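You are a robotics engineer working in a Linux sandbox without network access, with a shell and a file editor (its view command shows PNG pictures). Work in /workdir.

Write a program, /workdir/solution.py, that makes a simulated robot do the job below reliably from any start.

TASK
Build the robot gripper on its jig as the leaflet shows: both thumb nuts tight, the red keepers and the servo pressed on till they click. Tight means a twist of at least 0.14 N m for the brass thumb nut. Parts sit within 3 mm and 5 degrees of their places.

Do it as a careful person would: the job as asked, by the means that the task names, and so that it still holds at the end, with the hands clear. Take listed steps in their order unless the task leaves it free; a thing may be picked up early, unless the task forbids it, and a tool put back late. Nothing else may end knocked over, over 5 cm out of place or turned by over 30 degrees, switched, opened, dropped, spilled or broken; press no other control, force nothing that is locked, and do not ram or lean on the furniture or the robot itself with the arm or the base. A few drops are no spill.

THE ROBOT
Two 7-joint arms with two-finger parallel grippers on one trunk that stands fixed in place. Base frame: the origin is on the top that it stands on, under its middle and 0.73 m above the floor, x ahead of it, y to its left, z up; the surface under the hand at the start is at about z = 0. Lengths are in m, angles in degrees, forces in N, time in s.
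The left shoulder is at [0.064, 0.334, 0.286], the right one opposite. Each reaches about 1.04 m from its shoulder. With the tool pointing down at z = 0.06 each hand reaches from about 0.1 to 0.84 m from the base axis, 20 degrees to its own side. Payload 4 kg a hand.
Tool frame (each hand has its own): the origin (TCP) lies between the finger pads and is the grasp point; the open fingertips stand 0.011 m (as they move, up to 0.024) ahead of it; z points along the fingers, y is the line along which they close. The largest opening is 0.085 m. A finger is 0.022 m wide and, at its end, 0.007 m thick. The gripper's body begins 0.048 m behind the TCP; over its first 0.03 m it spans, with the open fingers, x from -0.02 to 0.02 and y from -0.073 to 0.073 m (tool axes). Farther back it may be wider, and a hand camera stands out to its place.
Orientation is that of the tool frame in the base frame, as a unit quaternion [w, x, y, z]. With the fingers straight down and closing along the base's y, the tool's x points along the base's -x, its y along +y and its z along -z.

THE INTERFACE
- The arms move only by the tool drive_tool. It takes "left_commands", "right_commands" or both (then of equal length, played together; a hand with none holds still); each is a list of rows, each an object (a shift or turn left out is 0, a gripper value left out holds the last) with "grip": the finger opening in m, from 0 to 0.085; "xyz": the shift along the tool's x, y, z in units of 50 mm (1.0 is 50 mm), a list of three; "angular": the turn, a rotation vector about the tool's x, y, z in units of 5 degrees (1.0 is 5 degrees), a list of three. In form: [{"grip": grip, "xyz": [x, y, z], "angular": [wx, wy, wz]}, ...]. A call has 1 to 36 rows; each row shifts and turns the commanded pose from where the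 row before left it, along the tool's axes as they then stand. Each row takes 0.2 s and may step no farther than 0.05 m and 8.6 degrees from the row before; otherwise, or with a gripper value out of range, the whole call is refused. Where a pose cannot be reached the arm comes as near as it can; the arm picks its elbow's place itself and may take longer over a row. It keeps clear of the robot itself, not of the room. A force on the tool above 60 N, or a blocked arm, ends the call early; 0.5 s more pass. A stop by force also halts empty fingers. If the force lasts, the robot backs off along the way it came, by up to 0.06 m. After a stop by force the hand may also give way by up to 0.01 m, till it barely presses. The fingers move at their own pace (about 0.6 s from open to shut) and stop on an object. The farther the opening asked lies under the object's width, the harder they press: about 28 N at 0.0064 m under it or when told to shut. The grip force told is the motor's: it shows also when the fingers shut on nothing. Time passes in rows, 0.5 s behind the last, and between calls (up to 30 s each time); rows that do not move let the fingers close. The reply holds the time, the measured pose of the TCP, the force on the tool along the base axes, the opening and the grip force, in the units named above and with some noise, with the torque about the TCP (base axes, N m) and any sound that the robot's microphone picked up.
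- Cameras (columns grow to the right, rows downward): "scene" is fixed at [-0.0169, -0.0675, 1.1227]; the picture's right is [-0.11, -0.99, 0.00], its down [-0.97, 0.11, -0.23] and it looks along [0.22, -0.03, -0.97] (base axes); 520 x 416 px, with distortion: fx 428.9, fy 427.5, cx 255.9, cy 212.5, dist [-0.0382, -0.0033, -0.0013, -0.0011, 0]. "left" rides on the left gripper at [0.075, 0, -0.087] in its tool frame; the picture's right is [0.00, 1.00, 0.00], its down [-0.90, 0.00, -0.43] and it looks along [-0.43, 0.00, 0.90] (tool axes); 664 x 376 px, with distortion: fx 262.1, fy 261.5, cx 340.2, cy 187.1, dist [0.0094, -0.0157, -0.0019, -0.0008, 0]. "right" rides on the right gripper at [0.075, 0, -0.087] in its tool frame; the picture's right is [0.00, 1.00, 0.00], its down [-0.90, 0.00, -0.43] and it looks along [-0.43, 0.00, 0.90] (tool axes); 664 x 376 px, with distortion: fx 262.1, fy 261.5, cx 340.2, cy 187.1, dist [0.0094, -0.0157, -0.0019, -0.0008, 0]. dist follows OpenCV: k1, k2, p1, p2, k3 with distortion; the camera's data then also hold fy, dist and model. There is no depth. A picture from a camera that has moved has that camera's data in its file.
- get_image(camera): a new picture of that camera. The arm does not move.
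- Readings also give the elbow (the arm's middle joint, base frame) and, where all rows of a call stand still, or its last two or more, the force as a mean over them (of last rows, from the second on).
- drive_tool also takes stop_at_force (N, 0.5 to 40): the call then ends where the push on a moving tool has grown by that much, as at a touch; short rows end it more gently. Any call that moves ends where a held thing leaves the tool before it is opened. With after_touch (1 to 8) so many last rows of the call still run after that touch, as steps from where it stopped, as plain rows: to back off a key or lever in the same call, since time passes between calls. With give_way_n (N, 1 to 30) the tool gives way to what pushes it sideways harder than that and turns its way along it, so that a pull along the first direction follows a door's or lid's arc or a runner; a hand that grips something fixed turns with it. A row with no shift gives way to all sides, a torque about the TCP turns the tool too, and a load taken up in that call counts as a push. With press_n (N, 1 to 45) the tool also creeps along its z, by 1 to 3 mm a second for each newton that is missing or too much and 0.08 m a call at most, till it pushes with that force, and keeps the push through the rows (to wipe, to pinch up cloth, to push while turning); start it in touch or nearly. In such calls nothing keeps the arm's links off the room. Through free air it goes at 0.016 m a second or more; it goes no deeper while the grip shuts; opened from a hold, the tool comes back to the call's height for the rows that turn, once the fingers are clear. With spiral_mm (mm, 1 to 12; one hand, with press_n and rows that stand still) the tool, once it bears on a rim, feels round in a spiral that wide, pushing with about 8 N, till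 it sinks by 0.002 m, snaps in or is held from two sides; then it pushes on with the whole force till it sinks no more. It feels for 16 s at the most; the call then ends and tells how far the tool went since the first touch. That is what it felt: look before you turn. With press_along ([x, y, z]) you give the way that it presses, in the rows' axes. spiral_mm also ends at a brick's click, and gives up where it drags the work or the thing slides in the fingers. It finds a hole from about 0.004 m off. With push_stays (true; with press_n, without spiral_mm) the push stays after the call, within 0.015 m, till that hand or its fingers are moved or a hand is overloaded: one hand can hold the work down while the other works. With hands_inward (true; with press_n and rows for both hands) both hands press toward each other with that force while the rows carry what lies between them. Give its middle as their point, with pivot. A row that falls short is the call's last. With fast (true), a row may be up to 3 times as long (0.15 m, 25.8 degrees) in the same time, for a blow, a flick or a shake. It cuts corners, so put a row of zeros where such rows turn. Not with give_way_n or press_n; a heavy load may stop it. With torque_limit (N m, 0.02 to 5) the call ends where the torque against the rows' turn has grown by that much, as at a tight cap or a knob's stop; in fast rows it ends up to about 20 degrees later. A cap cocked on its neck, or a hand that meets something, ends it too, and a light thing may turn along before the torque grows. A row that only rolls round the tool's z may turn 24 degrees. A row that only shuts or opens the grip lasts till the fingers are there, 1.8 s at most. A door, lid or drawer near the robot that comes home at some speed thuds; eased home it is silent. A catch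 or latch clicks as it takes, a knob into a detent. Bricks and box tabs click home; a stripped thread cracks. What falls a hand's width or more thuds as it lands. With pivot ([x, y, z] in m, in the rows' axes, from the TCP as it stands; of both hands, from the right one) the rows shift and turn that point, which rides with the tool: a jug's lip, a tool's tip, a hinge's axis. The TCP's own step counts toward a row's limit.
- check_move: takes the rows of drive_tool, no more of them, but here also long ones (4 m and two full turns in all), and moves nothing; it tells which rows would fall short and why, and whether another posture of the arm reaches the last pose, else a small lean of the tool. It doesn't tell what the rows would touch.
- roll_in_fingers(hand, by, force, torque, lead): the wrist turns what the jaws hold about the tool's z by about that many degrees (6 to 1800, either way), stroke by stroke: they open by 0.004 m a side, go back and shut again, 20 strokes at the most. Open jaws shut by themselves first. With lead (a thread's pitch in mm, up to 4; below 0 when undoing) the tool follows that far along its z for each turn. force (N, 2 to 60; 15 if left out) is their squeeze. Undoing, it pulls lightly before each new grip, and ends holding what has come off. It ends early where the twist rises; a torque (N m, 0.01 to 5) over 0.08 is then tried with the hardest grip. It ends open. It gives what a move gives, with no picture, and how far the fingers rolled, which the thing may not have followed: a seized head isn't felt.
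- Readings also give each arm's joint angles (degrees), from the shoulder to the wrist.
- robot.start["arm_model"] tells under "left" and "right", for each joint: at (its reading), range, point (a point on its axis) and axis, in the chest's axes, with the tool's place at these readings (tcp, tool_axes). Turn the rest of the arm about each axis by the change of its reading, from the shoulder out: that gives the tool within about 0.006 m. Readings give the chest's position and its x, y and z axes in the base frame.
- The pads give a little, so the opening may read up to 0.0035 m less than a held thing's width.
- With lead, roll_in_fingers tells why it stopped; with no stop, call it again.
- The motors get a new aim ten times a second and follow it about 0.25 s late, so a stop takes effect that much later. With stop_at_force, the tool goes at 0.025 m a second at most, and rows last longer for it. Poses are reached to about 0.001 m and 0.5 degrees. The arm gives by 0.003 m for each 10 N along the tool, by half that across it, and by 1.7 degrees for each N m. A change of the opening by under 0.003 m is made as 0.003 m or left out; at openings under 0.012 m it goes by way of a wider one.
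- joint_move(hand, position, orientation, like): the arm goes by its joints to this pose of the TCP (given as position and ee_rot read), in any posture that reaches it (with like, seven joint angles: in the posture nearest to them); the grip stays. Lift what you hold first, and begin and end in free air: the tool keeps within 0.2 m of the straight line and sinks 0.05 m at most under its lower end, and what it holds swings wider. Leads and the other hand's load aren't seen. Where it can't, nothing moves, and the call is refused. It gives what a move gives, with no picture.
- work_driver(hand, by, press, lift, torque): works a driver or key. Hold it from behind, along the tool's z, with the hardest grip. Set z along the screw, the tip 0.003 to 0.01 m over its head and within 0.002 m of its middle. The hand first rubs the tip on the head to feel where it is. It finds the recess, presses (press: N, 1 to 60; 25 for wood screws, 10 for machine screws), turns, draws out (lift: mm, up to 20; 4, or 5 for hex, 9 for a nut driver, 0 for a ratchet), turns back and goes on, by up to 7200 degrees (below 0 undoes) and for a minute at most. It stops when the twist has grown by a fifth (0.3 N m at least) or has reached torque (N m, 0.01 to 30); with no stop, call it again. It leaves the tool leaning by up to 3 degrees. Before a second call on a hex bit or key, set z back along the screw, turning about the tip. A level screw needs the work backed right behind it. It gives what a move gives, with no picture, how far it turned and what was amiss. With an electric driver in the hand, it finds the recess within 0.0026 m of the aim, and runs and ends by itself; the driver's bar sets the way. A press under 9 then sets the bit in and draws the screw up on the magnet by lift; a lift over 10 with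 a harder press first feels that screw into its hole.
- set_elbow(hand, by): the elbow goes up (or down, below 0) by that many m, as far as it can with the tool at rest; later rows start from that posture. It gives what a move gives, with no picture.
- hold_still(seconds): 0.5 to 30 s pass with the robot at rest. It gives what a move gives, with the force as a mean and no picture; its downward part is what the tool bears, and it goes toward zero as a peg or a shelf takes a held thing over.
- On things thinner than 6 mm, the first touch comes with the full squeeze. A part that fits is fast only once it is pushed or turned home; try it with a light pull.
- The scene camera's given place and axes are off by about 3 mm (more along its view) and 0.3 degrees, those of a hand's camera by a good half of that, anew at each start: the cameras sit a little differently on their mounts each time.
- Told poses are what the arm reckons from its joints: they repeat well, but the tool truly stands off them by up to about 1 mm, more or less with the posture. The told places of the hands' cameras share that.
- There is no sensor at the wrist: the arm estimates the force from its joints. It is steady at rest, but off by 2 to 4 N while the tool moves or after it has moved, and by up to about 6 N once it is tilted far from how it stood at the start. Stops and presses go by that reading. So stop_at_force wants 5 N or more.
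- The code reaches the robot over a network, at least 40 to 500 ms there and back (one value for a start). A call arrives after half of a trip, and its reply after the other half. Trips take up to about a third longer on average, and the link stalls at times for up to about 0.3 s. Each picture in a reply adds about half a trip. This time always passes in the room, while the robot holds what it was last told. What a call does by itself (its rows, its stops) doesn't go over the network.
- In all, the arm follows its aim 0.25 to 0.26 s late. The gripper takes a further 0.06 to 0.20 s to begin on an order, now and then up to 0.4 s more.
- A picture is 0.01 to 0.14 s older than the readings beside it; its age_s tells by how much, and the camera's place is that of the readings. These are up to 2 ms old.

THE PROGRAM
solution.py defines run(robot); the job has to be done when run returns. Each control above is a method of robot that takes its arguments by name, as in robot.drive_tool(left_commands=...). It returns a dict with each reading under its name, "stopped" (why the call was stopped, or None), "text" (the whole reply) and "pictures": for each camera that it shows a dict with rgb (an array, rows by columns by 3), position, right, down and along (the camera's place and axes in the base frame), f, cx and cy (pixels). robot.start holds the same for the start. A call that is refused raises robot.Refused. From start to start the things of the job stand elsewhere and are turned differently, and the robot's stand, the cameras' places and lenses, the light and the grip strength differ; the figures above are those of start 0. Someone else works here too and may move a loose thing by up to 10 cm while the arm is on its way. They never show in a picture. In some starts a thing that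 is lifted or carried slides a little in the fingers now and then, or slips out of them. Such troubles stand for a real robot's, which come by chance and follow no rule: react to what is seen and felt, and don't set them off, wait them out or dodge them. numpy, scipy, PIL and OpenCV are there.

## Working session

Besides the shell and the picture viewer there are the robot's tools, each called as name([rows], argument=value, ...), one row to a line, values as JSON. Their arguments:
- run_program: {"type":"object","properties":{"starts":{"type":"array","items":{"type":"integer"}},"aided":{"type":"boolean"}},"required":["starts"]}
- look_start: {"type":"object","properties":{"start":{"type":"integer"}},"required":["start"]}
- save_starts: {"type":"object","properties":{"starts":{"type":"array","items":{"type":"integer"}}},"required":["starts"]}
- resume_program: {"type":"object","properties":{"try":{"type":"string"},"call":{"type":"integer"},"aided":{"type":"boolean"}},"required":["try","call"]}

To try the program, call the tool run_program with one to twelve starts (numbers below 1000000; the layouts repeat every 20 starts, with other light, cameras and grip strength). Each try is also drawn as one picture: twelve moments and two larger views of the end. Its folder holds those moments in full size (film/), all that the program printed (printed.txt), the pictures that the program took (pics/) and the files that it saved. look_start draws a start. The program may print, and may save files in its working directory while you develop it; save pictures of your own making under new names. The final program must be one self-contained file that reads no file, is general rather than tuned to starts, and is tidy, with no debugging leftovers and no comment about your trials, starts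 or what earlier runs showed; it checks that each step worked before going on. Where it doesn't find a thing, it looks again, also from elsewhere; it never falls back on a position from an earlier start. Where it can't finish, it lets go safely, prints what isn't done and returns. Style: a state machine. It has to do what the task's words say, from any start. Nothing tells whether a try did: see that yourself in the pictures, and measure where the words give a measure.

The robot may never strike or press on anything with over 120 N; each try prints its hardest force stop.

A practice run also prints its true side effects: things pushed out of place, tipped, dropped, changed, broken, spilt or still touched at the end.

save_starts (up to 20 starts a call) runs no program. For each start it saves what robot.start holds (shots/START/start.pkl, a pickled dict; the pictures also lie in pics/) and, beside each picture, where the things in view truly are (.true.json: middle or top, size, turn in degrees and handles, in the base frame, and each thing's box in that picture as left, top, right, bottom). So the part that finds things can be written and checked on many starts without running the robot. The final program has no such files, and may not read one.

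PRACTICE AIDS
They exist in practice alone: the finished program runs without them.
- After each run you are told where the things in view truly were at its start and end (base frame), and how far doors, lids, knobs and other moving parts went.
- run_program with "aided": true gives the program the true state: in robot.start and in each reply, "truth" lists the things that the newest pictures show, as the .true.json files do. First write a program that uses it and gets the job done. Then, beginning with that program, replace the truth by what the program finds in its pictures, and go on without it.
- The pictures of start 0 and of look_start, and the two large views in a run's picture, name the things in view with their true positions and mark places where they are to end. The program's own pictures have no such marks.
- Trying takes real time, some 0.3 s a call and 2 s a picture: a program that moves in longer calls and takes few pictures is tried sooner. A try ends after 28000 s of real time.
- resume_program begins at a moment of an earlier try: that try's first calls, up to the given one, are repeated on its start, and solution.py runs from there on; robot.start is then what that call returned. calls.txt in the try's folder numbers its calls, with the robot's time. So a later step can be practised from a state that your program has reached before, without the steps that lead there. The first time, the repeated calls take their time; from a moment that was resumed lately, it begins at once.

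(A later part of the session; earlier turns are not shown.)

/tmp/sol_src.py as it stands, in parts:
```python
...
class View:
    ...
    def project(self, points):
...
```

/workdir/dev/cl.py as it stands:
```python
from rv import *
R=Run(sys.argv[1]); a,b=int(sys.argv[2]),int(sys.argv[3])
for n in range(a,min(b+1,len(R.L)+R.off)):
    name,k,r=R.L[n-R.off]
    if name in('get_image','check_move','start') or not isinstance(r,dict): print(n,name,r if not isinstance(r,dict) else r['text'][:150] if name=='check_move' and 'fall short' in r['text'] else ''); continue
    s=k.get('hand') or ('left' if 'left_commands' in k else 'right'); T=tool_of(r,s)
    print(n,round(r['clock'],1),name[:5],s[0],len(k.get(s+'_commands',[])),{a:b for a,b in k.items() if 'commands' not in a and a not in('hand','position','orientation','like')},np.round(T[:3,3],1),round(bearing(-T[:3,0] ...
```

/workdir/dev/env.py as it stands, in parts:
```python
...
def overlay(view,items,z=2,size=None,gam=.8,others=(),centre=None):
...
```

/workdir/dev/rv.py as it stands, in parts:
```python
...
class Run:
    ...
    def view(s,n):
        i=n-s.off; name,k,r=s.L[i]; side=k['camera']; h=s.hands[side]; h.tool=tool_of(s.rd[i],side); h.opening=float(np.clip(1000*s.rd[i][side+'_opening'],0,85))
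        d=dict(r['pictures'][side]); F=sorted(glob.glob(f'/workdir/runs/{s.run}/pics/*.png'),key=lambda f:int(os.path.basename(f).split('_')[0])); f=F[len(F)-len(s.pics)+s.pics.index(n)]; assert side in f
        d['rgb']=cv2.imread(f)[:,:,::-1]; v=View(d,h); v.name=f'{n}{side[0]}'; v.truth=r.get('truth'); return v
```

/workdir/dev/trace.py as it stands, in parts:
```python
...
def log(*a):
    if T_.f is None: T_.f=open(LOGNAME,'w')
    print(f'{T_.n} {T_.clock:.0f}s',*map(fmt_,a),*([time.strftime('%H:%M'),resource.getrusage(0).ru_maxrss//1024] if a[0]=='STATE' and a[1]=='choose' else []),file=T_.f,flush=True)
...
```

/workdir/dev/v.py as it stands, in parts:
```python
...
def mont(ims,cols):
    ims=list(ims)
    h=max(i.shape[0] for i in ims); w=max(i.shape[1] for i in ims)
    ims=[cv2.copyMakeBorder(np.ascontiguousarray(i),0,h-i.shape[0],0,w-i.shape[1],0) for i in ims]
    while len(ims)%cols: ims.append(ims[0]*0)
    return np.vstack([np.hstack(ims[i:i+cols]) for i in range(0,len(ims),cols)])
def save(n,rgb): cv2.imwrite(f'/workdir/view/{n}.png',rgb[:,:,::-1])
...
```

run_program(starts=[30,20,31,32,34,35,28,21,33,37,23,26], aided=true)

```text
start 30: the program ran to its end; ended at 2124 s after 1551 calls; force stops 0; side effects: none; picture: runs/018_start30/film.png
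truly, at the start (base frame, m): white palm plate middle [0.247, 0.468, 0.033], turned 78.0 degrees; yellow-dot gripper finger middle [0.26, 0.326, 0.014], turned 10.0 degrees; yellow gear arm middle [0.34, -0.19, 0.016], turned -54.0 degrees; orange link middle [0.24, -0.204, 0.01], turned -86.0 degrees; blue-dot gripper finger middle [0.483, 0.49, 0.017], turned 97.0 degrees; blue gear arm middle [0.31, -0.073, 0.017], turned -129.0 degrees; orange link middle [0.282, -0.193, 0.009], turned -91.0 degrees; aluminium wrist stub middle [0.283, 0.159, 0.018], turned 109.0 degrees; white cover plate middle [0.207, 0.25, 0.017], turned 96.0 degrees; red pin keeper middle [0.22, -0.275, 0.017], turned 0.0 degrees; red pin keeper middle [0.27, -0.275, 0.017], turned 0.0 degrees; brass thumb nut middle [0.48, -0.139, 0.007], turned -121.0 degrees; brass thumb nut middle [0.212, -0.32, 0.007], turned 23.0 degrees; black servo middle [0.253, 0.069, 0.027], turned -76.0 degrees; leaflet middle [0.58, 0.149, 0.133], turned -91.0 degrees
truly, at the end (base frame, m): white palm plate middle [0.27, 0.16, 0.029], turned -180.0 degrees; yellow-dot gripper finger middle [0.311, 0.069, 0.023], turned 166.0 degrees; yellow gear arm middle [0.555, -0.28, 0.008], turned 95.0 degrees; orange link middle [0.299, 0.096, 0.025], turned -34.0 degrees; blue-dot gripper finger middle [0.229, 0.069, 0.023], turned -165.0 degrees; blue gear arm middle [0.239, 0.128, 0.025], turned 180.0 degrees; orange link middle [0.241, 0.096, 0.025], turned 35.0 degrees; aluminium wrist stub middle [0.501, -0.233, 0.01], turned 166.0 degrees; white cover plate middle [0.416, 0.079, 0.008], turned 165.0 degrees; red pin keeper middle [0.22, -0.275, 0.017], turned 0.0 degrees; red pin keeper middle [0.27,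 -0.275, 0.017], turned 0.0 degrees; brass thumb nut middle [0.48, -0.139, 0.007], turned -121.0 degrees; brass thumb nut middle [0.212, -0.32, 0.007], turned 23.0 degrees; black servo middle [0.39, 0.268, 0.019], turned -89.0 degrees
Trouble in state 'approach': there is no place to look from
Trouble in state 'approach': there is no place to look from
Trouble in state 'approach': there is no place to look from
Trouble in state 'lay_down': stopped in row 3 (left hand): the arm was blocked (hand on something outside); the commanded pose is now the measured one
Trouble in state 'carry': the arm finds no way there
Trouble in state 'carry': the arm finds no way there
Trouble in state 'carry': the arm finds no way there
Trouble in state 'carry': the arm finds no way there
Trouble in state 'carry': the arm finds no way there
Trouble in state 'carry': the arm finds no way there
Trouble in state 'carry': the arm finds no way there
Trouble in state 'carry': the arm finds no way there
Trouble in state 'carry': the arm finds no way there
Trouble in state 'carry': the arm finds no way there
Trouble in state 'carry': the arm finds no way there
Trouble in state 'carry': the arm finds no way there
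Trouble in state 'carry': the arm finds no way there
Trouble in state 'carry': the arm finds no way there
Trouble in state 'approach': there is no place to look from
Trouble in state 'carry': the arm finds no way there
Trouble in state 'carry': the arm finds no way there
Trouble in state 'carry': the arm finds no way there
Trouble in state 'carry': the arm finds no way there
Trouble in state 'carry': the arm finds no way there
Trouble in state 'carry': the arm finds no way there
Trouble in state 'grasp': the arm finds no way there
Trouble in state 'carry': the arm finds no way there
Trouble in state 'carry': the arm finds no way there
Trouble in state 'carry': the arm finds no way there
Trouble in state 'carry': the arm finds no way there
Not done: yellow gear arm, wrist stub, red keeper, red keeper, cover plate, thumb nut, thumb nut, servo

start 20: the program ran to its end; ended at 1592 s after 756 calls; force stops 0; side effects: pressed on wally- with the arm or base; picture: runs/018_start20/film.png
truly, at the start (base frame, m): yellow-dot gripper finger middle [0.394, 0.427, 0.015], turned 100.0 degrees; yellow gear arm middle [0.303, 0.011, 0.016], turned 9.0 degrees; orange link middle [0.252, -0.397, 0.01], turned -85.0 degrees; blue-dot gripper finger middle [0.426, 0.084, 0.015], turned 41.0 degrees; blue gear arm middle [0.365, -0.281, 0.017], turned -125.0 degrees; orange link middle [0.358, -0.413, 0.009], turned -92.0 degrees; aluminium wrist stub middle [0.469, 0.268, 0.016], turned 160.0 degrees; white cover plate middle [0.183, 0.04, 0.011], turned 43.0 degrees; red pin keeper middle [0.27, -0.475, 0.017], turned 0.0 degrees; red pin keeper middle [0.32, -0.475, 0.017], turned 0.0 degrees; brass thumb nut middle [0.315, -0.08, 0.015], turned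 93.0 degrees; brass thumb nut middle [0.27, -0.126, 0.015], turned 65.0 degrees; black servo middle [0.608, -0.32, 0.019], turned 33.0 degrees; leaflet middle [0.62, -0.05, 0.133], turned -91.0 degrees
truly, at the end (base frame, m): white palm plate middle [0.32, -0.04, 0.029], turned -179.0 degrees; yellow-dot gripper finger middle [0.361, -0.131, 0.023], turned 166.0 degrees; yellow gear arm middle [0.35, -0.072, 0.028], turned 180.0 degrees; orange link middle [0.349, -0.103, 0.025], turned -35.0 degrees; blue-dot gripper finger middle [0.279, -0.131, 0.023], turned -166.0 degrees; blue gear arm middle [0.29, -0.071, 0.025], turned -179.0 degrees; orange link middle [0.292, -0.104, 0.025], turned -145.0 degrees; aluminium wrist stub middle [0.32, 0.024, 0.025], turned 179.0 degrees; white cover plate middle [0.324, -0.04, 0.037], turned -180.0 degrees; red pin keeper middle [0.372, -0.103, 0.034], turned 166.0 degrees; red pin keeper middle [0.268, -0.104, 0.034], turned 14.0 degrees; brass thumb nut middle [0.319, 0.02, 0.045], turned -9.0 degrees; brass thumb nut middle [0.32, -0.026, 0.045], turned 65.0 degrees; black servo middle [0.623, -0.363, 0.025], turned -147.0 degrees
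Trouble in state 'put_aside': stopped in row 8 (right hand): the held thing left the tool; the commanded pose is now the measured one
Trouble in state 'survey': stopped in row 5 (left hand): the arm was blocked (upper arm on something outside); the commanded pose is now the measured one
Trouble in state 'survey': stopped in row 7 (left hand): the arm was blocked (upper arm on something outside); the commanded pose is now the measured one
Trouble in state 'survey': stopped in row 5 (left hand): the arm was blocked (upper arm on something outside); the commanded pose is now the measured one
Trouble in state 'survey': stopped in row 7 (left hand): the arm was blocked (upper arm on something outside); the commanded pose is now the measured one
Trouble in state 'survey': stopped in row 5 (left hand): the arm was blocked (upper arm on something outside); the commanded pose is now the measured one
Not done: servo

start 31: the program ran to its end; ended at 1220 s after 495 calls; force stops 0; side effects: none; picture: runs/018_start31/film.png
truly, at the start (base frame, m): white palm plate middle [0.399, 0.233, 0.029], turned 89.0 degrees; yellow-dot gripper finger middle [0.305, 0.572, 0.018], turned -167.0 degrees; yellow gear arm middle [0.338, 0.133, 0.016], turned -138.0 degrees; orange link middle [0.377, -0.253, 0.009], turned -119.0 degrees; blue-dot gripper finger middle [0.469, 0.431, 0.019], turned 58.0 degrees; blue gear arm middle [0.365, -0.132, 0.017], turned -125.0 degrees; orange link middle [0.32, -0.245, 0.017], turned -90.0 degrees; aluminium wrist stub middle [0.154, 0.281, 0.01], turned -163.0 degrees; white cover plate middle [0.481, 0.1, 0.008], turned 2.0 degrees; red pin keeper middle [0.27, -0.325, 0.017], turned 0.0 degrees; red pin keeper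 middle [0.32, -0.325, 0.017], turned 0.0 degrees; brass thumb nut middle [0.515, -0.216, 0.007], turned 128.0 degrees; brass thumb nut middle [0.517, -0.168, 0.007], turned 60.0 degrees; black servo middle [0.306, 0.014, 0.027], turned 36.0 degrees; leaflet middle [0.624, 0.1, 0.133], turned -90.0 degrees
truly, at the end (base frame, m): white palm plate middle [0.32, 0.11, 0.029], turned -180.0 degrees; yellow-dot gripper finger middle [0.361, 0.019, 0.023], turned 166.0 degrees; yellow gear arm middle [0.35, 0.078, 0.028], turned 180.0 degrees; orange link middle [0.349, 0.046, 0.025], turned -36.0 degrees; blue-dot gripper finger middle [0.28, 0.019, 0.023], turned -166.0 degrees; blue gear arm middle [0.29, 0.079, 0.025], turned -180.0 degrees; orange link middle [0.292, 0.046, 0.025], turned -145.0 degrees; aluminium wrist stub middle [0.32, 0.174, 0.025], turned 179.0 degrees; white cover plate middle [0.324, 0.11, 0.037], turned -180.0 degrees; red pin keeper middle [0.372, 0.046, 0.034], turned -14.0 degrees; red pin keeper middle [0.268, 0.046, 0.034], turned 15.0 degrees; brass thumb nut middle [0.32, 0.17, 0.045], turned 44.0 degrees; brass thumb nut middle [0.32, 0.124, 0.045], turned 104.0 degrees; black servo middle [0.326, 0.088, 0.054], turned -180.0 degrees
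The gripper is built.

start 32: the program ran to its end; ended at 1156 s after 506 calls; force stops 0; side effects: none; picture: runs/018_start32/film.png
truly, at the start (base frame, m): white palm plate middle [0.272, 0.306, 0.033], turned 134.0 degrees; yellow-dot gripper finger middle [0.232, 0.459, 0.018], turned 18.0 degrees; yellow gear arm middle [0.266, 0.064, 0.016], turned 20.0 degrees; orange link middle [0.261, -0.309, 0.009], turned -99.0 degrees; blue-dot gripper finger middle [0.376, 0.03, 0.023], turned 120.0 degrees; blue gear arm middle [0.365, -0.232, 0.017], turned -125.0 degrees; orange link middle [0.37, -0.327, 0.009], turned -97.0 degrees; aluminium wrist stub middle [0.436, 0.504, 0.01], turned -113.0 degrees; white cover plate middle [0.454, 0.349, 0.015], turned 70.0 degrees; red pin keeper middle [0.32, -0.35, 0.017], turned -3.0 degrees; red pin keeper middle [0.36, -0.406, 0.009], turned -9.0 degrees; brass thumb nut middle [0.536, -0.283, 0.007], turned -143.0 degrees; brass thumb nut middle [0.372, -0.069, 0.015], turned -18.0 degrees; black servo middle [0.449, -0.435, 0.023], turned -76.0 degrees; leaflet middle [0.625, -0.014, 0.133], turned -91.0 degrees
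truly, at the end (base frame, m): white palm plate middle [0.32, 0.01, 0.029], turned 180.0 degrees; yellow-dot gripper finger middle [0.361, -0.081, 0.023], turned 166.0 degrees; yellow gear arm middle [0.35, -0.022, 0.028], turned -179.0 degrees; orange link middle [0.291, -0.054, 0.025], turned -145.0 degrees; blue-dot gripper finger middle [0.279, -0.081, 0.023], turned -166.0 degrees; blue gear arm middle [0.29, -0.021, 0.025], turned 180.0 degrees; orange link middle [0.348, -0.054, 0.025], turned -35.0 degrees; aluminium wrist stub middle [0.32, 0.074, 0.025], turned 179.0 degrees; white cover plate middle [0.323, 0.01, 0.037], turned 180.0 degrees; red pin keeper middle [0.268, -0.054, 0.034], turned 14.0 degrees; red pin keeper middle [0.372, -0.053, 0.034], turned 166.0 degrees; brass thumb nut middle [0.32, 0.07, 0.045], turned -177.0 degrees; black servo middle [0.326, -0.012, 0.054], turned 180.0 degrees
The gripper is built.

start 34: the program ran to its end; ended at 1119 s after 501 calls; force stops 0; side effects: none; picture: runs/018_start34/film.png
truly, at the start (base frame, m): white palm plate middle [0.311, 0.159, 0.033], turned -94.0 degrees; yellow-dot gripper finger middle [0.549, 0.227, 0.015], turned -11.0 degrees; yellow gear arm middle [0.208, -0.285, 0.008], turned 137.0 degrees; orange link middle [0.285, -0.371, 0.009], turned -89.0 degrees; blue-dot gripper finger middle [0.47, 0.232, 0.02], turned 19.0 degrees; blue gear arm middle [0.368, -0.287, 0.017], turned -142.0 degrees; orange link middle [0.358, -0.412, 0.009], turned -98.0 degrees; aluminium wrist stub middle [0.463, -0.021, 0.01], turned 143.0 degrees; white cover plate middle [0.196, 0.023, 0.012], turned -36.0 degrees; red pin keeper middle [0.27, -0.475, 0.017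], turned 0.0 degrees; red pin keeper middle [0.32, -0.475, 0.017], turned 0.0 degrees; brass thumb nut middle [0.365, -0.482, 0.011], turned 52.0 degrees; brass thumb nut middle [0.29, -0.124, 0.015], turned -159.0 degrees; black servo middle [0.389, -0.144, 0.027], turned -104.0 degrees; leaflet middle [0.624, -0.05, 0.133], turned -90.0 degrees
truly, at the end (base frame, m): white palm plate middle [0.32, -0.04, 0.029], turned 180.0 degrees; yellow-dot gripper finger middle [0.361, -0.131, 0.023], turned 166.0 degrees; yellow gear arm middle [0.35, -0.072, 0.028], turned 180.0 degrees; orange link middle [0.291, -0.104, 0.025], turned 35.0 degrees; blue-dot gripper finger middle [0.279, -0.132, 0.023], turned -166.0 degrees; blue gear arm middle [0.29, -0.071, 0.025], turned -179.0 degrees; orange link middle [0.348, -0.104, 0.025], turned -35.0 degrees; aluminium wrist stub middle [0.32, 0.024, 0.025], turned 180.0 degrees; white cover plate middle [0.323, -0.04, 0.037], turned 180.0 degrees; red pin keeper middle [0.268, -0.104, 0.034], turned -166.0 degrees; red pin keeper middle [0.372, -0.103, 0.034], turned -14.0 degrees; brass thumb nut middle [0.32, -0.026, 0.045], turned 53.0 degrees; brass thumb nut middle [0.321, 0.02, 0.045], turned -125.0 degrees; black servo middle [0.326, -0.062, 0.054], turned -180.0 degrees
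The gripper is built.

start 35: the program ran to its end; ended at 1589 s after 690 calls; force stops 0; side effects: none; picture: runs/018_start35/film.png
truly, at the start (base frame, m): white palm plate middle [0.278, 0.393, 0.033], turned -95.0 degrees; yellow-dot gripper finger middle [0.316, 0.123, 0.023], turned -127.0 degrees; yellow gear arm middle [0.236, -0.094, 0.014], turned -169.0 degrees; orange link middle [0.283, -0.253, 0.009], turned -90.0 degrees; blue-dot gripper finger middle [0.398, 0.476, 0.025], turned -73.0 degrees; blue gear arm middle [0.362, -0.13, 0.017], turned -139.0 degrees; orange link middle [0.378, -0.242, 0.009], turned -119.0 degrees; aluminium wrist stub middle [0.41, 0.266, 0.01], turned -94.0 degrees; white cover plate middle [0.237, 0.484, 0.017], turned 92.0 degrees; red pin keeper middle [0.27, -0.325, 0.017], turned 0.0 degrees; red pin keeper middle [0.352, -0.32, 0.009], turned -3.0 degrees; brass thumb nut middle [0.229, -0.014, 0.007], turned 136.0 degrees; brass thumb nut middle [0.426, -0.252, 0.011], turned -78.0 degrees; leaflet middle [0.62, 0.05, 0.133], turned -87.0 degrees
truly, at the end (base frame, m): white palm plate middle [0.32, 0.11, 0.029], turned 180.0 degrees; yellow-dot gripper finger middle [0.361, 0.019, 0.023], turned 166.0 degrees; yellow gear arm middle [0.35, 0.078, 0.028], turned -179.0 degrees; orange link middle [0.291, 0.046, 0.025], turned -145.0 degrees; blue-dot gripper finger middle [0.279, 0.019, 0.023], turned -166.0 degrees; blue gear arm middle [0.29, 0.078, 0.025], turned 180.0 degrees; orange link middle [0.349, 0.046, 0.025], turned -34.0 degrees; aluminium wrist stub middle [0.319, 0.173, 0.025], turned -180.0 degrees; white cover plate middle [0.323, 0.109, 0.037], turned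 -180.0 degrees; red pin keeper middle [0.268, 0.046, 0.034], turned 14.0 degrees; red pin keeper middle [0.372, 0.047, 0.034], turned 165.0 degrees; brass thumb nut middle [0.32, 0.124, 0.045], turned 121.0 degrees; brass thumb nut middle [0.32, 0.17, 0.045], turned -178.0 degrees; black servo middle [0.326, 0.087, 0.054], turned -180.0 degrees
The gripper is built.

start 28: the program ran to its end; ended at 1186 s after 476 calls; force stops 0; side effects: none; picture: runs/018_start28/film.png
truly, at the start (base frame, m): white palm plate middle [0.167, 0.119, 0.021], turned 98.0 degrees; yellow-dot gripper finger middle [0.39, 0.591, 0.017], turned 48.0 degrees; yellow gear arm middle [0.197, 0.038, 0.008], turned 8.0 degrees; orange link middle [0.259, -0.186, 0.009], turned -93.0 degrees; blue-dot gripper finger middle [0.48, 0.48, 0.023], turned -94.0 degrees; blue gear arm middle [0.365, -0.131, 0.017], turned -125.0 degrees; orange link middle [0.373, -0.227, 0.009], turned -87.0 degrees; aluminium wrist stub middle [0.389, 0.082, 0.013], turned 94.0 degrees; white cover plate middle [0.428, 0.355, 0.02], turned 35.0 degrees; red pin keeper middle [0.27, -0.325, 0.017], turned 0.0 degrees; red pin keeper middle [0.373, -0.303, 0.009], turned 32.0 degrees; brass thumb nut middle [0.41, 0.024, 0.007], turned 104.0 degrees; brass thumb nut middle [0.445, -0.201, 0.011], turned -127.0 degrees; black servo middle [0.287, -0.391, 0.019], turned 144.0 degrees; leaflet middle [0.617, 0.2, 0.133], turned -90.0 degrees
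truly, at the end (base frame, m): white palm plate middle [0.32, 0.11, 0.029], turned 180.0 degrees; yellow-dot gripper finger middle [0.361, 0.019, 0.023], turned 166.0 degrees; yellow gear arm middle [0.35, 0.078, 0.028], turned -180.0 degrees; orange link middle [0.348, 0.046, 0.025], turned -35.0 degrees; blue-dot gripper finger middle [0.279, 0.019, 0.023], turned -166.0 degrees; blue gear arm middle [0.29, 0.079, 0.025], turned 180.0 degrees; orange link middle [0.291, 0.047, 0.025], turned -145.0 degrees; aluminium wrist stub middle [0.32, 0.175, 0.025], turned 179.0 degrees; white cover plate middle [0.323, 0.11, 0.037], turned 180.0 degrees; red pin keeper middle [0.372, 0.047, 0.034], turned -14.0 degrees; red pin keeper middle [0.268, 0.047, 0.034], turned 14.0 degrees; brass thumb nut middle [0.321, 0.17, 0.045], turned -149.0 degrees; brass thumb nut middle [0.32, 0.124, 0.045], turned -134.0 degrees
The gripper is built.

start 21: the program ran to its end; ended at 1322 s after 638 calls; force stops 0; side effects: none; picture: runs/018_start21/film.png
truly, at the start (base frame, m): yellow-dot gripper finger middle [0.293, 0.414, 0.025], turned 174.0 degrees; yellow gear arm middle [0.147, -0.455, 0.008], turned -53.0 degrees; orange link middle [0.232, -0.323, 0.009], turned -87.0 degrees; blue-dot gripper finger middle [0.269, 0.067, 0.026], turned -170.0 degrees; blue gear arm middle [0.315, -0.232, 0.017], turned -125.0 degrees; orange link middle [0.305, -0.336, 0.009], turned -86.0 degrees; aluminium wrist stub middle [0.365, -0.104, 0.012], turned 52.0 degrees; white cover plate middle [0.325, 0.265, 0.02], turned 180.0 degrees; red pin keeper middle [0.236, -0.405, 0.009], turned 2.0 degrees; red pin keeper middle [0.291, -0.425, 0.011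], turned -90.0 degrees; brass thumb nut middle [0.26, -0.107, 0.015], turned -62.0 degrees; brass thumb nut middle [0.442, 0.058, 0.007], turned 138.0 degrees; black servo middle [0.363, -0.408, 0.023], turned 44.0 degrees; leaflet middle [0.575, -0.027, 0.133], turned -89.0 degrees
truly, at the end (base frame, m): white palm plate middle [0.27, 0.01, 0.029], turned -180.0 degrees; yellow-dot gripper finger middle [0.311, -0.081, 0.023], turned 166.0 degrees; yellow gear arm middle [0.3, -0.022, 0.028], turned -179.0 degrees; orange link middle [0.242, -0.054, 0.025], turned -146.0 degrees; blue-dot gripper finger middle [0.229, -0.081, 0.023], turned -166.0 degrees; blue gear arm middle [0.24, -0.022, 0.025], turned 179.0 degrees; orange link middle [0.299, -0.054, 0.025], turned -35.0 degrees; aluminium wrist stub middle [0.27, 0.074, 0.025], turned 180.0 degrees; white cover plate middle [0.273, 0.01, 0.037], turned -180.0 degrees; red pin keeper middle [0.218, -0.053, 0.034], turned 14.0 degrees; red pin keeper middle [0.322, -0.053, 0.034], turned 166.0 degrees; brass thumb nut middle [0.27, 0.07, 0.045], turned -169.0 degrees; black servo middle [0.276, -0.012, 0.054], turned -180.0 degrees
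Trouble in state 'carry': stopped in row 11 (right hand): the held thing left the tool; the commanded pose is now the measured one
Trouble in state 'carry': stopped in row 7 (right hand): the held thing left the tool; the commanded pose is now the measured one
The gripper is built.

start 33: the program ran to its end; ended at 1170 s after 518 calls; force stops 0; side effects: none; picture: runs/018_start33/film.png
truly, at the start (base frame, m): white palm plate middle [0.353, 0.344, 0.032], turned 3.0 degrees; yellow-dot gripper finger middle [0.356, 0.644, 0.015], turned 120.0 degrees; yellow gear arm middle [0.471, -0.047, 0.012], turned 39.0 degrees; orange link middle [0.258, -0.202, 0.009], turned -90.0 degrees; blue-dot gripper finger middle [0.459, 0.472, 0.022], turned -37.0 degrees; blue gear arm middle [0.366, -0.09, 0.017], turned -121.0 degrees; orange link middle [0.378, -0.209, 0.009], turned -98.0 degrees; aluminium wrist stub middle [0.227, 0.058, 0.011], turned -6.0 degrees; white cover plate middle [0.388, 0.175, 0.016], turned -24.0 degrees; red pin keeper middle [0.27, -0.275, 0.017], turned 0.0 degrees; red pin keeper middle [0.32, -0.275, 0.017], turned 0.0 degrees; brass thumb nut middle [0.199, -0.307, 0.007], turned 11.0 degrees; black servo middle [0.515, -0.143, 0.019], turned -171.0 degrees; leaflet middle [0.618, 0.164, 0.133], turned -90.0 degrees
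truly, at the end (base frame, m): white palm plate middle [0.32, 0.16, 0.029], turned 180.0 degrees; yellow-dot gripper finger middle [0.361, 0.069, 0.023], turned 166.0 degrees; yellow gear arm middle [0.35, 0.128, 0.028], turned -180.0 degrees; orange link middle [0.292, 0.096, 0.025], turned 35.0 degrees; blue-dot gripper finger middle [0.279, 0.069, 0.023], turned -166.0 degrees; blue gear arm middle [0.29, 0.129, 0.025], turned 180.0 degrees; orange link middle [0.349, 0.096, 0.025], turned -34.0 degrees; aluminium wrist stub middle [0.321, 0.224, 0.025], turned 179.0 degrees; white cover plate middle [0.324, 0.16, 0.037], turned 180.0 degrees; red pin keeper middle [0.372, 0.097, 0.034], turned -14.0 degrees; red pin keeper middle [0.268, 0.097, 0.034], turned 14.0 degrees; brass thumb nut middle [0.321, 0.22, 0.045], turned -123.0 degrees; brass thumb nut middle [0.32, 0.174, 0.045], turned 14.0 degrees
The gripper is built.

start 37: the program ran to its end; ended at 1086 s after 792 calls; force stops 0; side effects: none; picture: runs/018_start37/film.png
truly, at the start (base frame, m): white palm plate middle [0.381, 0.236, 0.033], turned -85.0 degrees; yellow-dot gripper finger middle [0.522, 0.229, 0.015], turned -15.0 degrees; yellow gear arm middle [0.199, -0.504, 0.008], turned -87.0 degrees; orange link middle [0.251, -0.389, 0.01], turned -97.0 degrees; blue-dot gripper finger middle [0.295, 0.391, 0.022], turned 158.0 degrees; blue gear arm middle [0.365, -0.282, 0.017], turned -125.0 degrees; orange link middle [0.304, -0.403, 0.009], turned -90.0 degrees; aluminium wrist stub middle [0.223, 0.079, 0.016], turned 73.0 degrees; white cover plate middle [0.384, 0.091, 0.018], turned -6.0 degrees; red pin keeper middle [0.27, -0.475, 0.017],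 turned 0.0 degrees; red pin keeper middle [0.352, -0.453, 0.009], turned 22.0 degrees; brass thumb nut middle [0.478, -0.391, 0.011], turned 91.0 degrees; leaflet middle [0.619, -0.08, 0.133], turned -93.0 degrees
truly, at the end (base frame, m): white palm plate middle [0.32, -0.04, 0.029], turned 180.0 degrees; yellow-dot gripper finger middle [0.361, -0.131, 0.023], turned 166.0 degrees; yellow gear arm middle [0.438, -0.651, 0.008], turned -130.0 degrees; blue-dot gripper finger middle [0.28, -0.131, 0.023], turned -166.0 degrees; blue gear arm middle [0.29, -0.071, 0.025], turned -179.0 degrees; aluminium wrist stub middle [0.223, 0.079, 0.016], turned 73.0 degrees; white cover plate middle [0.561, 0.38, 0.008], turned 0.0 degrees; red pin keeper middle [0.27, -0.475, 0.017], turned 0.0 degrees; red pin keeper middle [0.352, -0.453, 0.009], turned 22.0 degrees; brass thumb nut middle [0.182, -0.112, 0.007], turned 134.0 degrees; black servo middle [0.068, -0.234, 0.019], turned -102.0 degrees
Trouble in state 'carry': stopped in row 24 (left hand): the held thing left the tool; the commanded pose is now the measured one
Trouble in state 'carry': stopped in row 8 (left hand): the held thing left the tool; the commanded pose is now the measured one
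Trouble in state 'carry': the arm finds no way there
Trouble in state 'carry': the arm finds no way there
Trouble in state 'put_aside': stopped in row 8 (right hand): the held thing left the tool; the commanded pose is now the measured one
Trouble in state 'carry': the arm finds no way there
Trouble in state 'approach': there is no place to look from
Trouble in state 'carry': the arm finds no way there
Trouble in state 'approach': there is no place to look from
Trouble in state 'approach': there is no place to look from
Trouble in state 'approach': there is no place to look from
Trouble in state 'approach': there is no place to look from
Trouble in state 'approach': there is no place to look from
Trouble in state 'carry': the arm finds no way there
Trouble in state 'approach': there is no place to look from
Trouble in state 'approach': there is no place to look from
Trouble in state 'approach': there is no place to look from
Trouble in state 'approach': there is no place to look from
Trouble in state 'approach': there is no place to look from
Trouble in state 'carry': the arm finds no way there
Trouble in state 'approach': there is no place to look from
Trouble in state 'approach': there is no place to look from
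Trouble in state 'approach': there is no place to look from
Trouble in state 'approach': there is no place to look from
Trouble in state 'approach': there is no place to look from
Trouble in state 'approach': there is no place to look from
Trouble in state 'approach': there is no place to look from
Trouble in state 'approach': there is no place to look from
Trouble in state 'carry': the arm finds no way there
Trouble in state 'grasp': the arm finds no way there
Not done: yellow gear arm, wrist stub, red keeper, red keeper, cover plate, thumb nut, thumb nut, servo

start 23: the program ran to its end; ended at 1202 s after 561 calls; force stops 0; side effects: none; picture: runs/018_start23/film.png
truly, at the start (base frame, m): white palm plate middle [0.224, 0.219, 0.033], turned -45.0 degrees; yellow gear arm middle [0.396, -0.064, 0.008], turned -95.0 degrees; orange link middle [0.305, -0.412, 0.009], turned -96.0 degrees; blue-dot gripper finger middle [0.315, 0.061, 0.023], turned 178.0 degrees; blue gear arm middle [0.323, -0.268, 0.017], turned -125.0 degrees; orange link middle [0.237, -0.359, 0.009], turned -91.0 degrees; aluminium wrist stub middle [0.211, -0.188, 0.014], turned 22.0 degrees; white cover plate middle [0.208, 0.051, 0.016], turned -153.0 degrees; red pin keeper middle [0.22, -0.475, 0.017], turned 0.0 degrees; red pin keeper middle [0.27, -0.475, 0.017], turned 0.0 degrees; brass thumb nut middle [0.386, -0.366, 0.011], turned 36.0 degrees; brass thumb nut middle [0.255, -0.068, 0.017], turned 43.0 degrees; leaflet middle [0.568, -0.091, 0.133], turned -91.0 degrees
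truly, at the end (base frame, m): white palm plate middle [0.27, -0.04, 0.029], turned -180.0 degrees; yellow-dot gripper finger middle [0.311, -0.131, 0.023], turned 166.0 degrees; yellow gear arm middle [0.3, -0.072, 0.028], turned -180.0 degrees; orange link middle [0.299, -0.104, 0.025], turned -35.0 degrees; blue-dot gripper finger middle [0.23, -0.131, 0.023], turned -166.0 degrees; blue gear arm middle [0.24, -0.072, 0.025], turned -180.0 degrees; orange link middle [0.242, -0.104, 0.025], turned -145.0 degrees; aluminium wrist stub middle [0.27, 0.023, 0.025], turned 180.0 degrees; white cover plate middle [0.273, -0.04, 0.037], turned -180.0 degrees; red pin keeper middle [0.322, -0.104, 0.034], turned 166.0 degrees; red pin keeper middle [0.218, -0.104, 0.034], turned 15.0 degrees; brass thumb nut middle [0.27, 0.02, 0.045], turned -23.0 degrees; brass thumb nut middle [0.27, -0.026, 0.045], turned 114.0 degrees; black servo middle [0.276, -0.062, 0.054], turned -180.0 degrees
The gripper is built.

start 26: the program ran to its end; ended at 1190 s after 558 calls; force stops 0; side effects: none; picture: runs/018_start26/film.png
truly, at the start (base frame, m): white palm plate middle [0.232, 0.167, 0.028], turned 84.0 degrees; yellow-dot gripper finger middle [0.246, 0.63, 0.015], turned -96.0 degrees; yellow gear arm middle [0.341, 0.258, 0.019], turned 140.0 degrees; orange link middle [0.283, -0.169, 0.009], turned -95.0 degrees; blue-dot gripper finger middle [0.21, 0.364, 0.015], turned 16.0 degrees; blue gear arm middle [0.363, -0.087, 0.017], turned -124.0 degrees; orange link middle [0.441, -0.09, 0.009], turned -59.0 degrees; aluminium wrist stub middle [0.351, 0.114, 0.018], turned 165.0 degrees; white cover plate middle [0.417, 0.577,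 0.012], turned 80.0 degrees; red pin keeper middle [0.37, -0.185, 0.009], turned 13.0 degrees; red pin keeper middle [0.418, -0.166, 0.009], turned 11.0 degrees; brass thumb nut middle [0.322, 0.018, 0.015], turned -83.0 degrees; brass thumb nut middle [0.481, 0.187, 0.007], turned 71.0 degrees; black servo middle [0.152, -0.215, 0.019], turned -43.0 degrees; leaflet middle [0.622, 0.162, 0.133], turned -90.0 degrees
truly, at the end (base frame, m): white palm plate middle [0.32, 0.16, 0.029], turned 180.0 degrees; yellow-dot gripper finger middle [0.361, 0.069, 0.023], turned 166.0 degrees; yellow gear arm middle [0.35, 0.128, 0.028], turned -180.0 degrees; orange link middle [0.348, 0.096, 0.025], turned 146.0 degrees; blue-dot gripper finger middle [0.279, 0.069, 0.023], turned -166.0 degrees; blue gear arm middle [0.29, 0.128, 0.025], turned -180.0 degrees; orange link middle [0.291, 0.096, 0.025], turned -145.0 degrees; aluminium wrist stub middle [0.32, 0.224, 0.025], turned -179.0 degrees; white cover plate middle [0.323, 0.16, 0.037], turned -180.0 degrees; red pin keeper middle [0.268, 0.096, 0.034], turned 14.0 degrees; red pin keeper middle [0.372, 0.097, 0.034], turned -15.0 degrees; brass thumb nut middle [0.32, 0.22, 0.045], turned -115.0 degrees; brass thumb nut middle [0.32, 0.174, 0.045], turned 62.0 degrees; black servo middle [0.326, 0.138, 0.054], turned -180.0 degrees
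Trouble in state 'put_aside': stopped in row 8 (right hand): the held thing left the tool; the commanded pose is now the measured one
The gripper is built.
```

```bash
cd /workdir; head -qn1 runs/018*/log.txt | cut -c1-70; cat > dev/lg.sh <<'E'
# sh dev/lg.sh RUN from to
awk -v a=$2 -v b=$3 '$1>=a && $1<=b' /workdir/runs/$1/log.txt | grep -v "STATE\| near \|  jig\|  room\|touch\"\|closed\|rolled" | uniq -f2 | sed 's/; the commanded pose is now the measured one//g; s/  */ /g' | cut -c1-${4:-170}
E
sh dev/lg.sh 018_start20 530 760 | grep -v "  *! " | head -50
```

```text
0 0s STATE scenario  [452.2 -83.3]
0 0s STATE scenario  [542.8  12.9]
0 0s STATE scenario  [373.8 -46.9]
0 0s STATE scenario  [409.3 209.2]
0 0s STATE scenario  [577.  53.]
0 0s STATE scenario  [451.7  86.7]
0 0s STATE scenario  [542.1  35.8]
0 0s STATE scenario  [375.9 -16.3]
0 0s STATE scenario  [459.2  24.3]
0 0s STATE scenario  [376.3  -5. ]
0 0s STATE scenario gear [450.9  87.9]
0 0s STATE scenario  [376.3  -9.1]
534 1213s part servo ([ 609.6 -319.5 20.4] tilt 8.07) score 0.67 (true-est [-1.6 -0.5 -1.4] tilt 7)
534 1213s plan servo right move cost 5.50 w 19.80 31.80 hold [ 3.4 0. 19.6] [-0.47 0. -0.88] at [ 600. -326. 47.] roll 109 to [ 547. -443. 44.] 56
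538 1221s held 0.60 d [-0.79 -0.88 0.19] rot [-0.4 -0.72 -0.12] open 20.10
541 1226s TROUBLE stopped in row 8 (right hand): the held thing left the tool
552 1238s part servo ([ 625.5 -360.3 26.1] tilt 176.18) score 0.38 (true-est [-2.5 -2.7 -1.1] tilt 99)
552 1238s plan servo right move cost 52.38 w 51.61 63.61 hold [-4.2 -0.3 24.7] [-0.26 -0.35 0.9 ] at [ 621. -355. 37.] roll -75 to [ 561. -445. 24.] -146
559 1260s part servo None score 0.19 [([0.623, -0.363, 0.025], 99)]
578 1295s TROUBLE stopped in row 5 (left hand): the arm was blocked (upper arm on something outside)
628 1375s TROUBLE stopped in row 7 (left hand): the arm was blocked (upper arm on something outside)
637 1385s TROUBLE stopped in row 5 (left hand): the arm was blocked (upper arm on something outside)
688 1468s TROUBLE stopped in row 7 (left hand): the arm was blocked (upper arm on something outside)
697 1478s TROUBLE stopped in row 5 (left hand): the arm was blocked (upper arm on something outside)
737 1530s plan servo right move cost 55.98 w 53.18 65.18 hold [-5.5 1.3 26.7] [-0.38 0.33 0.86] at [ 630. -366. 34.] roll 28 to [ 559. -443. 22.] -146
743 1552s part servo None score 0.18 [([0.623, -0.363, 0.025], 99)]
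752 1574s part servo None score 0.18 [([0.623, -0.363, 0.025], 99)]
756 1592s END cpu 243.99
```

```bash
cd /workdir/dev; python3 - 018_start20 560 582 q < cl.py | cut -c1-230; python3 - <<'E'
from rv import *
R=Run('018_start20')
for n in (575,578,628,637): print(n,R.rd[n]['left_elbow'],R.rd[n]['left_position'],R.rd[n]['left_joint angles'])
a=cv2.imread('/workdir/runs/018_start20/film.png'); print(a.shape)
F=sorted(glob.glob('/workdir/runs/018_start20/film/*')); print(F[-4:])
save('a',mont([cv2.resize(cv2.imread(f)[:,:,::-1],(640,480)) for f in F[-2:]]+[overlay(R.view(559),[],z=3,size=(400,480),centre=R.view(559).project(np.array([623,-363,25.])))],3))
E
```

```text
560 check_move 
561 1267.8 drive r 7 {} [ 620.6 -351.2  170.8] -59.7 F [-1.3, -1.5, 1.0] M [0.03, -0.37, 0.05] o 85.1 0.1   [-16.9, 43.7, -28.6, 72.7, 21.0, 68.5, 107.8]
562 get_image 
563 check_move 
564 1270.8 drive r 9 {} [ 590.2 -420.8  169.7] -120.3 F [-1.8, 0.0, -0.6] M [-0.12, -0.17, -0.1] o 85.1 0.0   [-17.7, 38.7, -14.0, 78.3, 9.8, 64.4, 62.2]
565 get_image 
566 check_move 
567 1273.7 drive r 9 {} [ 528.2 -312.5  170.4] -59.7 F [-0.2, -1.9, -0.6] M [0.11, -0.12, 0.02] o 85.1 0.0   [-18.1, 33.2, -31.0, 93.1, 19.0, 59.1, 101.5]
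568 get_image 
569 check_move 
570 1285.1 drive r 13 {} [ 239.5 -641.1  259.3] -121.8 F [0.7, -0.5, 1.1] M [0.06, -0.06, 0.19] o 85.1 0.1   [-69.7, 10.7, -11.1, 104.1, 2.0, 65.7, 116.0]
571 check_move 
572 1289.2 drive l 16 {} [280.1  84.7 234. ] 90.0 F [0.5, -2.4, -0.1] M [0.4, -0.05, 0.22] o 85.1 0.1   [-10.8, 36.2, -90.2, 110.8, 37.9, 73.4, -2.0]
573 get_image 
574 check_move 
575 1292.0 drive l 8 {} [279.9 335.3 232.3] 90.2 F [1.1, -2.3, -1.0] M [0.31, 0.04, 0.05] o 85.1 0.1   [-66.5, 51.0, -120.7, 126.5, 42.0, 86.6, 20.3]
576 get_image 
577 check_move 
578 1294.9 drive l 8 {} [311.1 424.7 233.2] 88.9 F [0.4, -3.2, 1.4] M [0.32, -0.09, 0.16] o 85.1 0.1 stopped in row 5 (left hand): the arm was blocked (upper arm  [-76.4, 59.4, -118.6, 119.8, 48.8, 95.4, 37.6]
579 1296.0 drive l 2 {} [311.1 422.3 231. ] 88.9 F [-1.3, -1.5, -0.8] M [0.22, -0.12, 0.0] o 85.1 0.0   [-75.7, 60.5, -119.1, 120.0, 49.1, 95.9, 36.4]
580 check_move 
581 1300.0 drive l 16 {} [379.8 -74.3 232.4] 90.2 F [1.0, -1.1, -1.4] M [0.05, 0.25, 0.06] o 85.1 0.1   [17.2, 54.2, -80.0, 76.4, 53.1, 90.0, -0.6]
582 get_image 
575 [0.175, 0.633, 0.5551] [0.2799, 0.3353, 0.2323] [-66.5, 51.0, -120.7, 126.5, 42.0, 86.6, 20.3]
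578 [0.1299, 0.6831, 0.5049] [0.3111, 0.4247, 0.2332] [-76.4, 59.4, -118.6, 119.8, 48.8, 95.4, 37.6]
628 [0.1511, 0.685, 0.4929] [0.3565, 0.4495, 0.2318] [-73.4, 61.2, -113.3, 112.6, 53.9, 97.5, 43.6]
637 [0.159, 0.688, 0.484] [0.3101, 0.4102, 0.2301] [-72.2, 62.6, -121.3, 120.9, 49.3, 97.9, 31.8]
(1000, 1280, 3)
['/workdir/runs/018_start20/film/08_975s.png', '/workdir/runs/018_start20/film/09_1175s.png', '/workdir/runs/018_start20/film/10_1372s.png', '/workdir/runs/018_start20/film/11_1592s.png']
```

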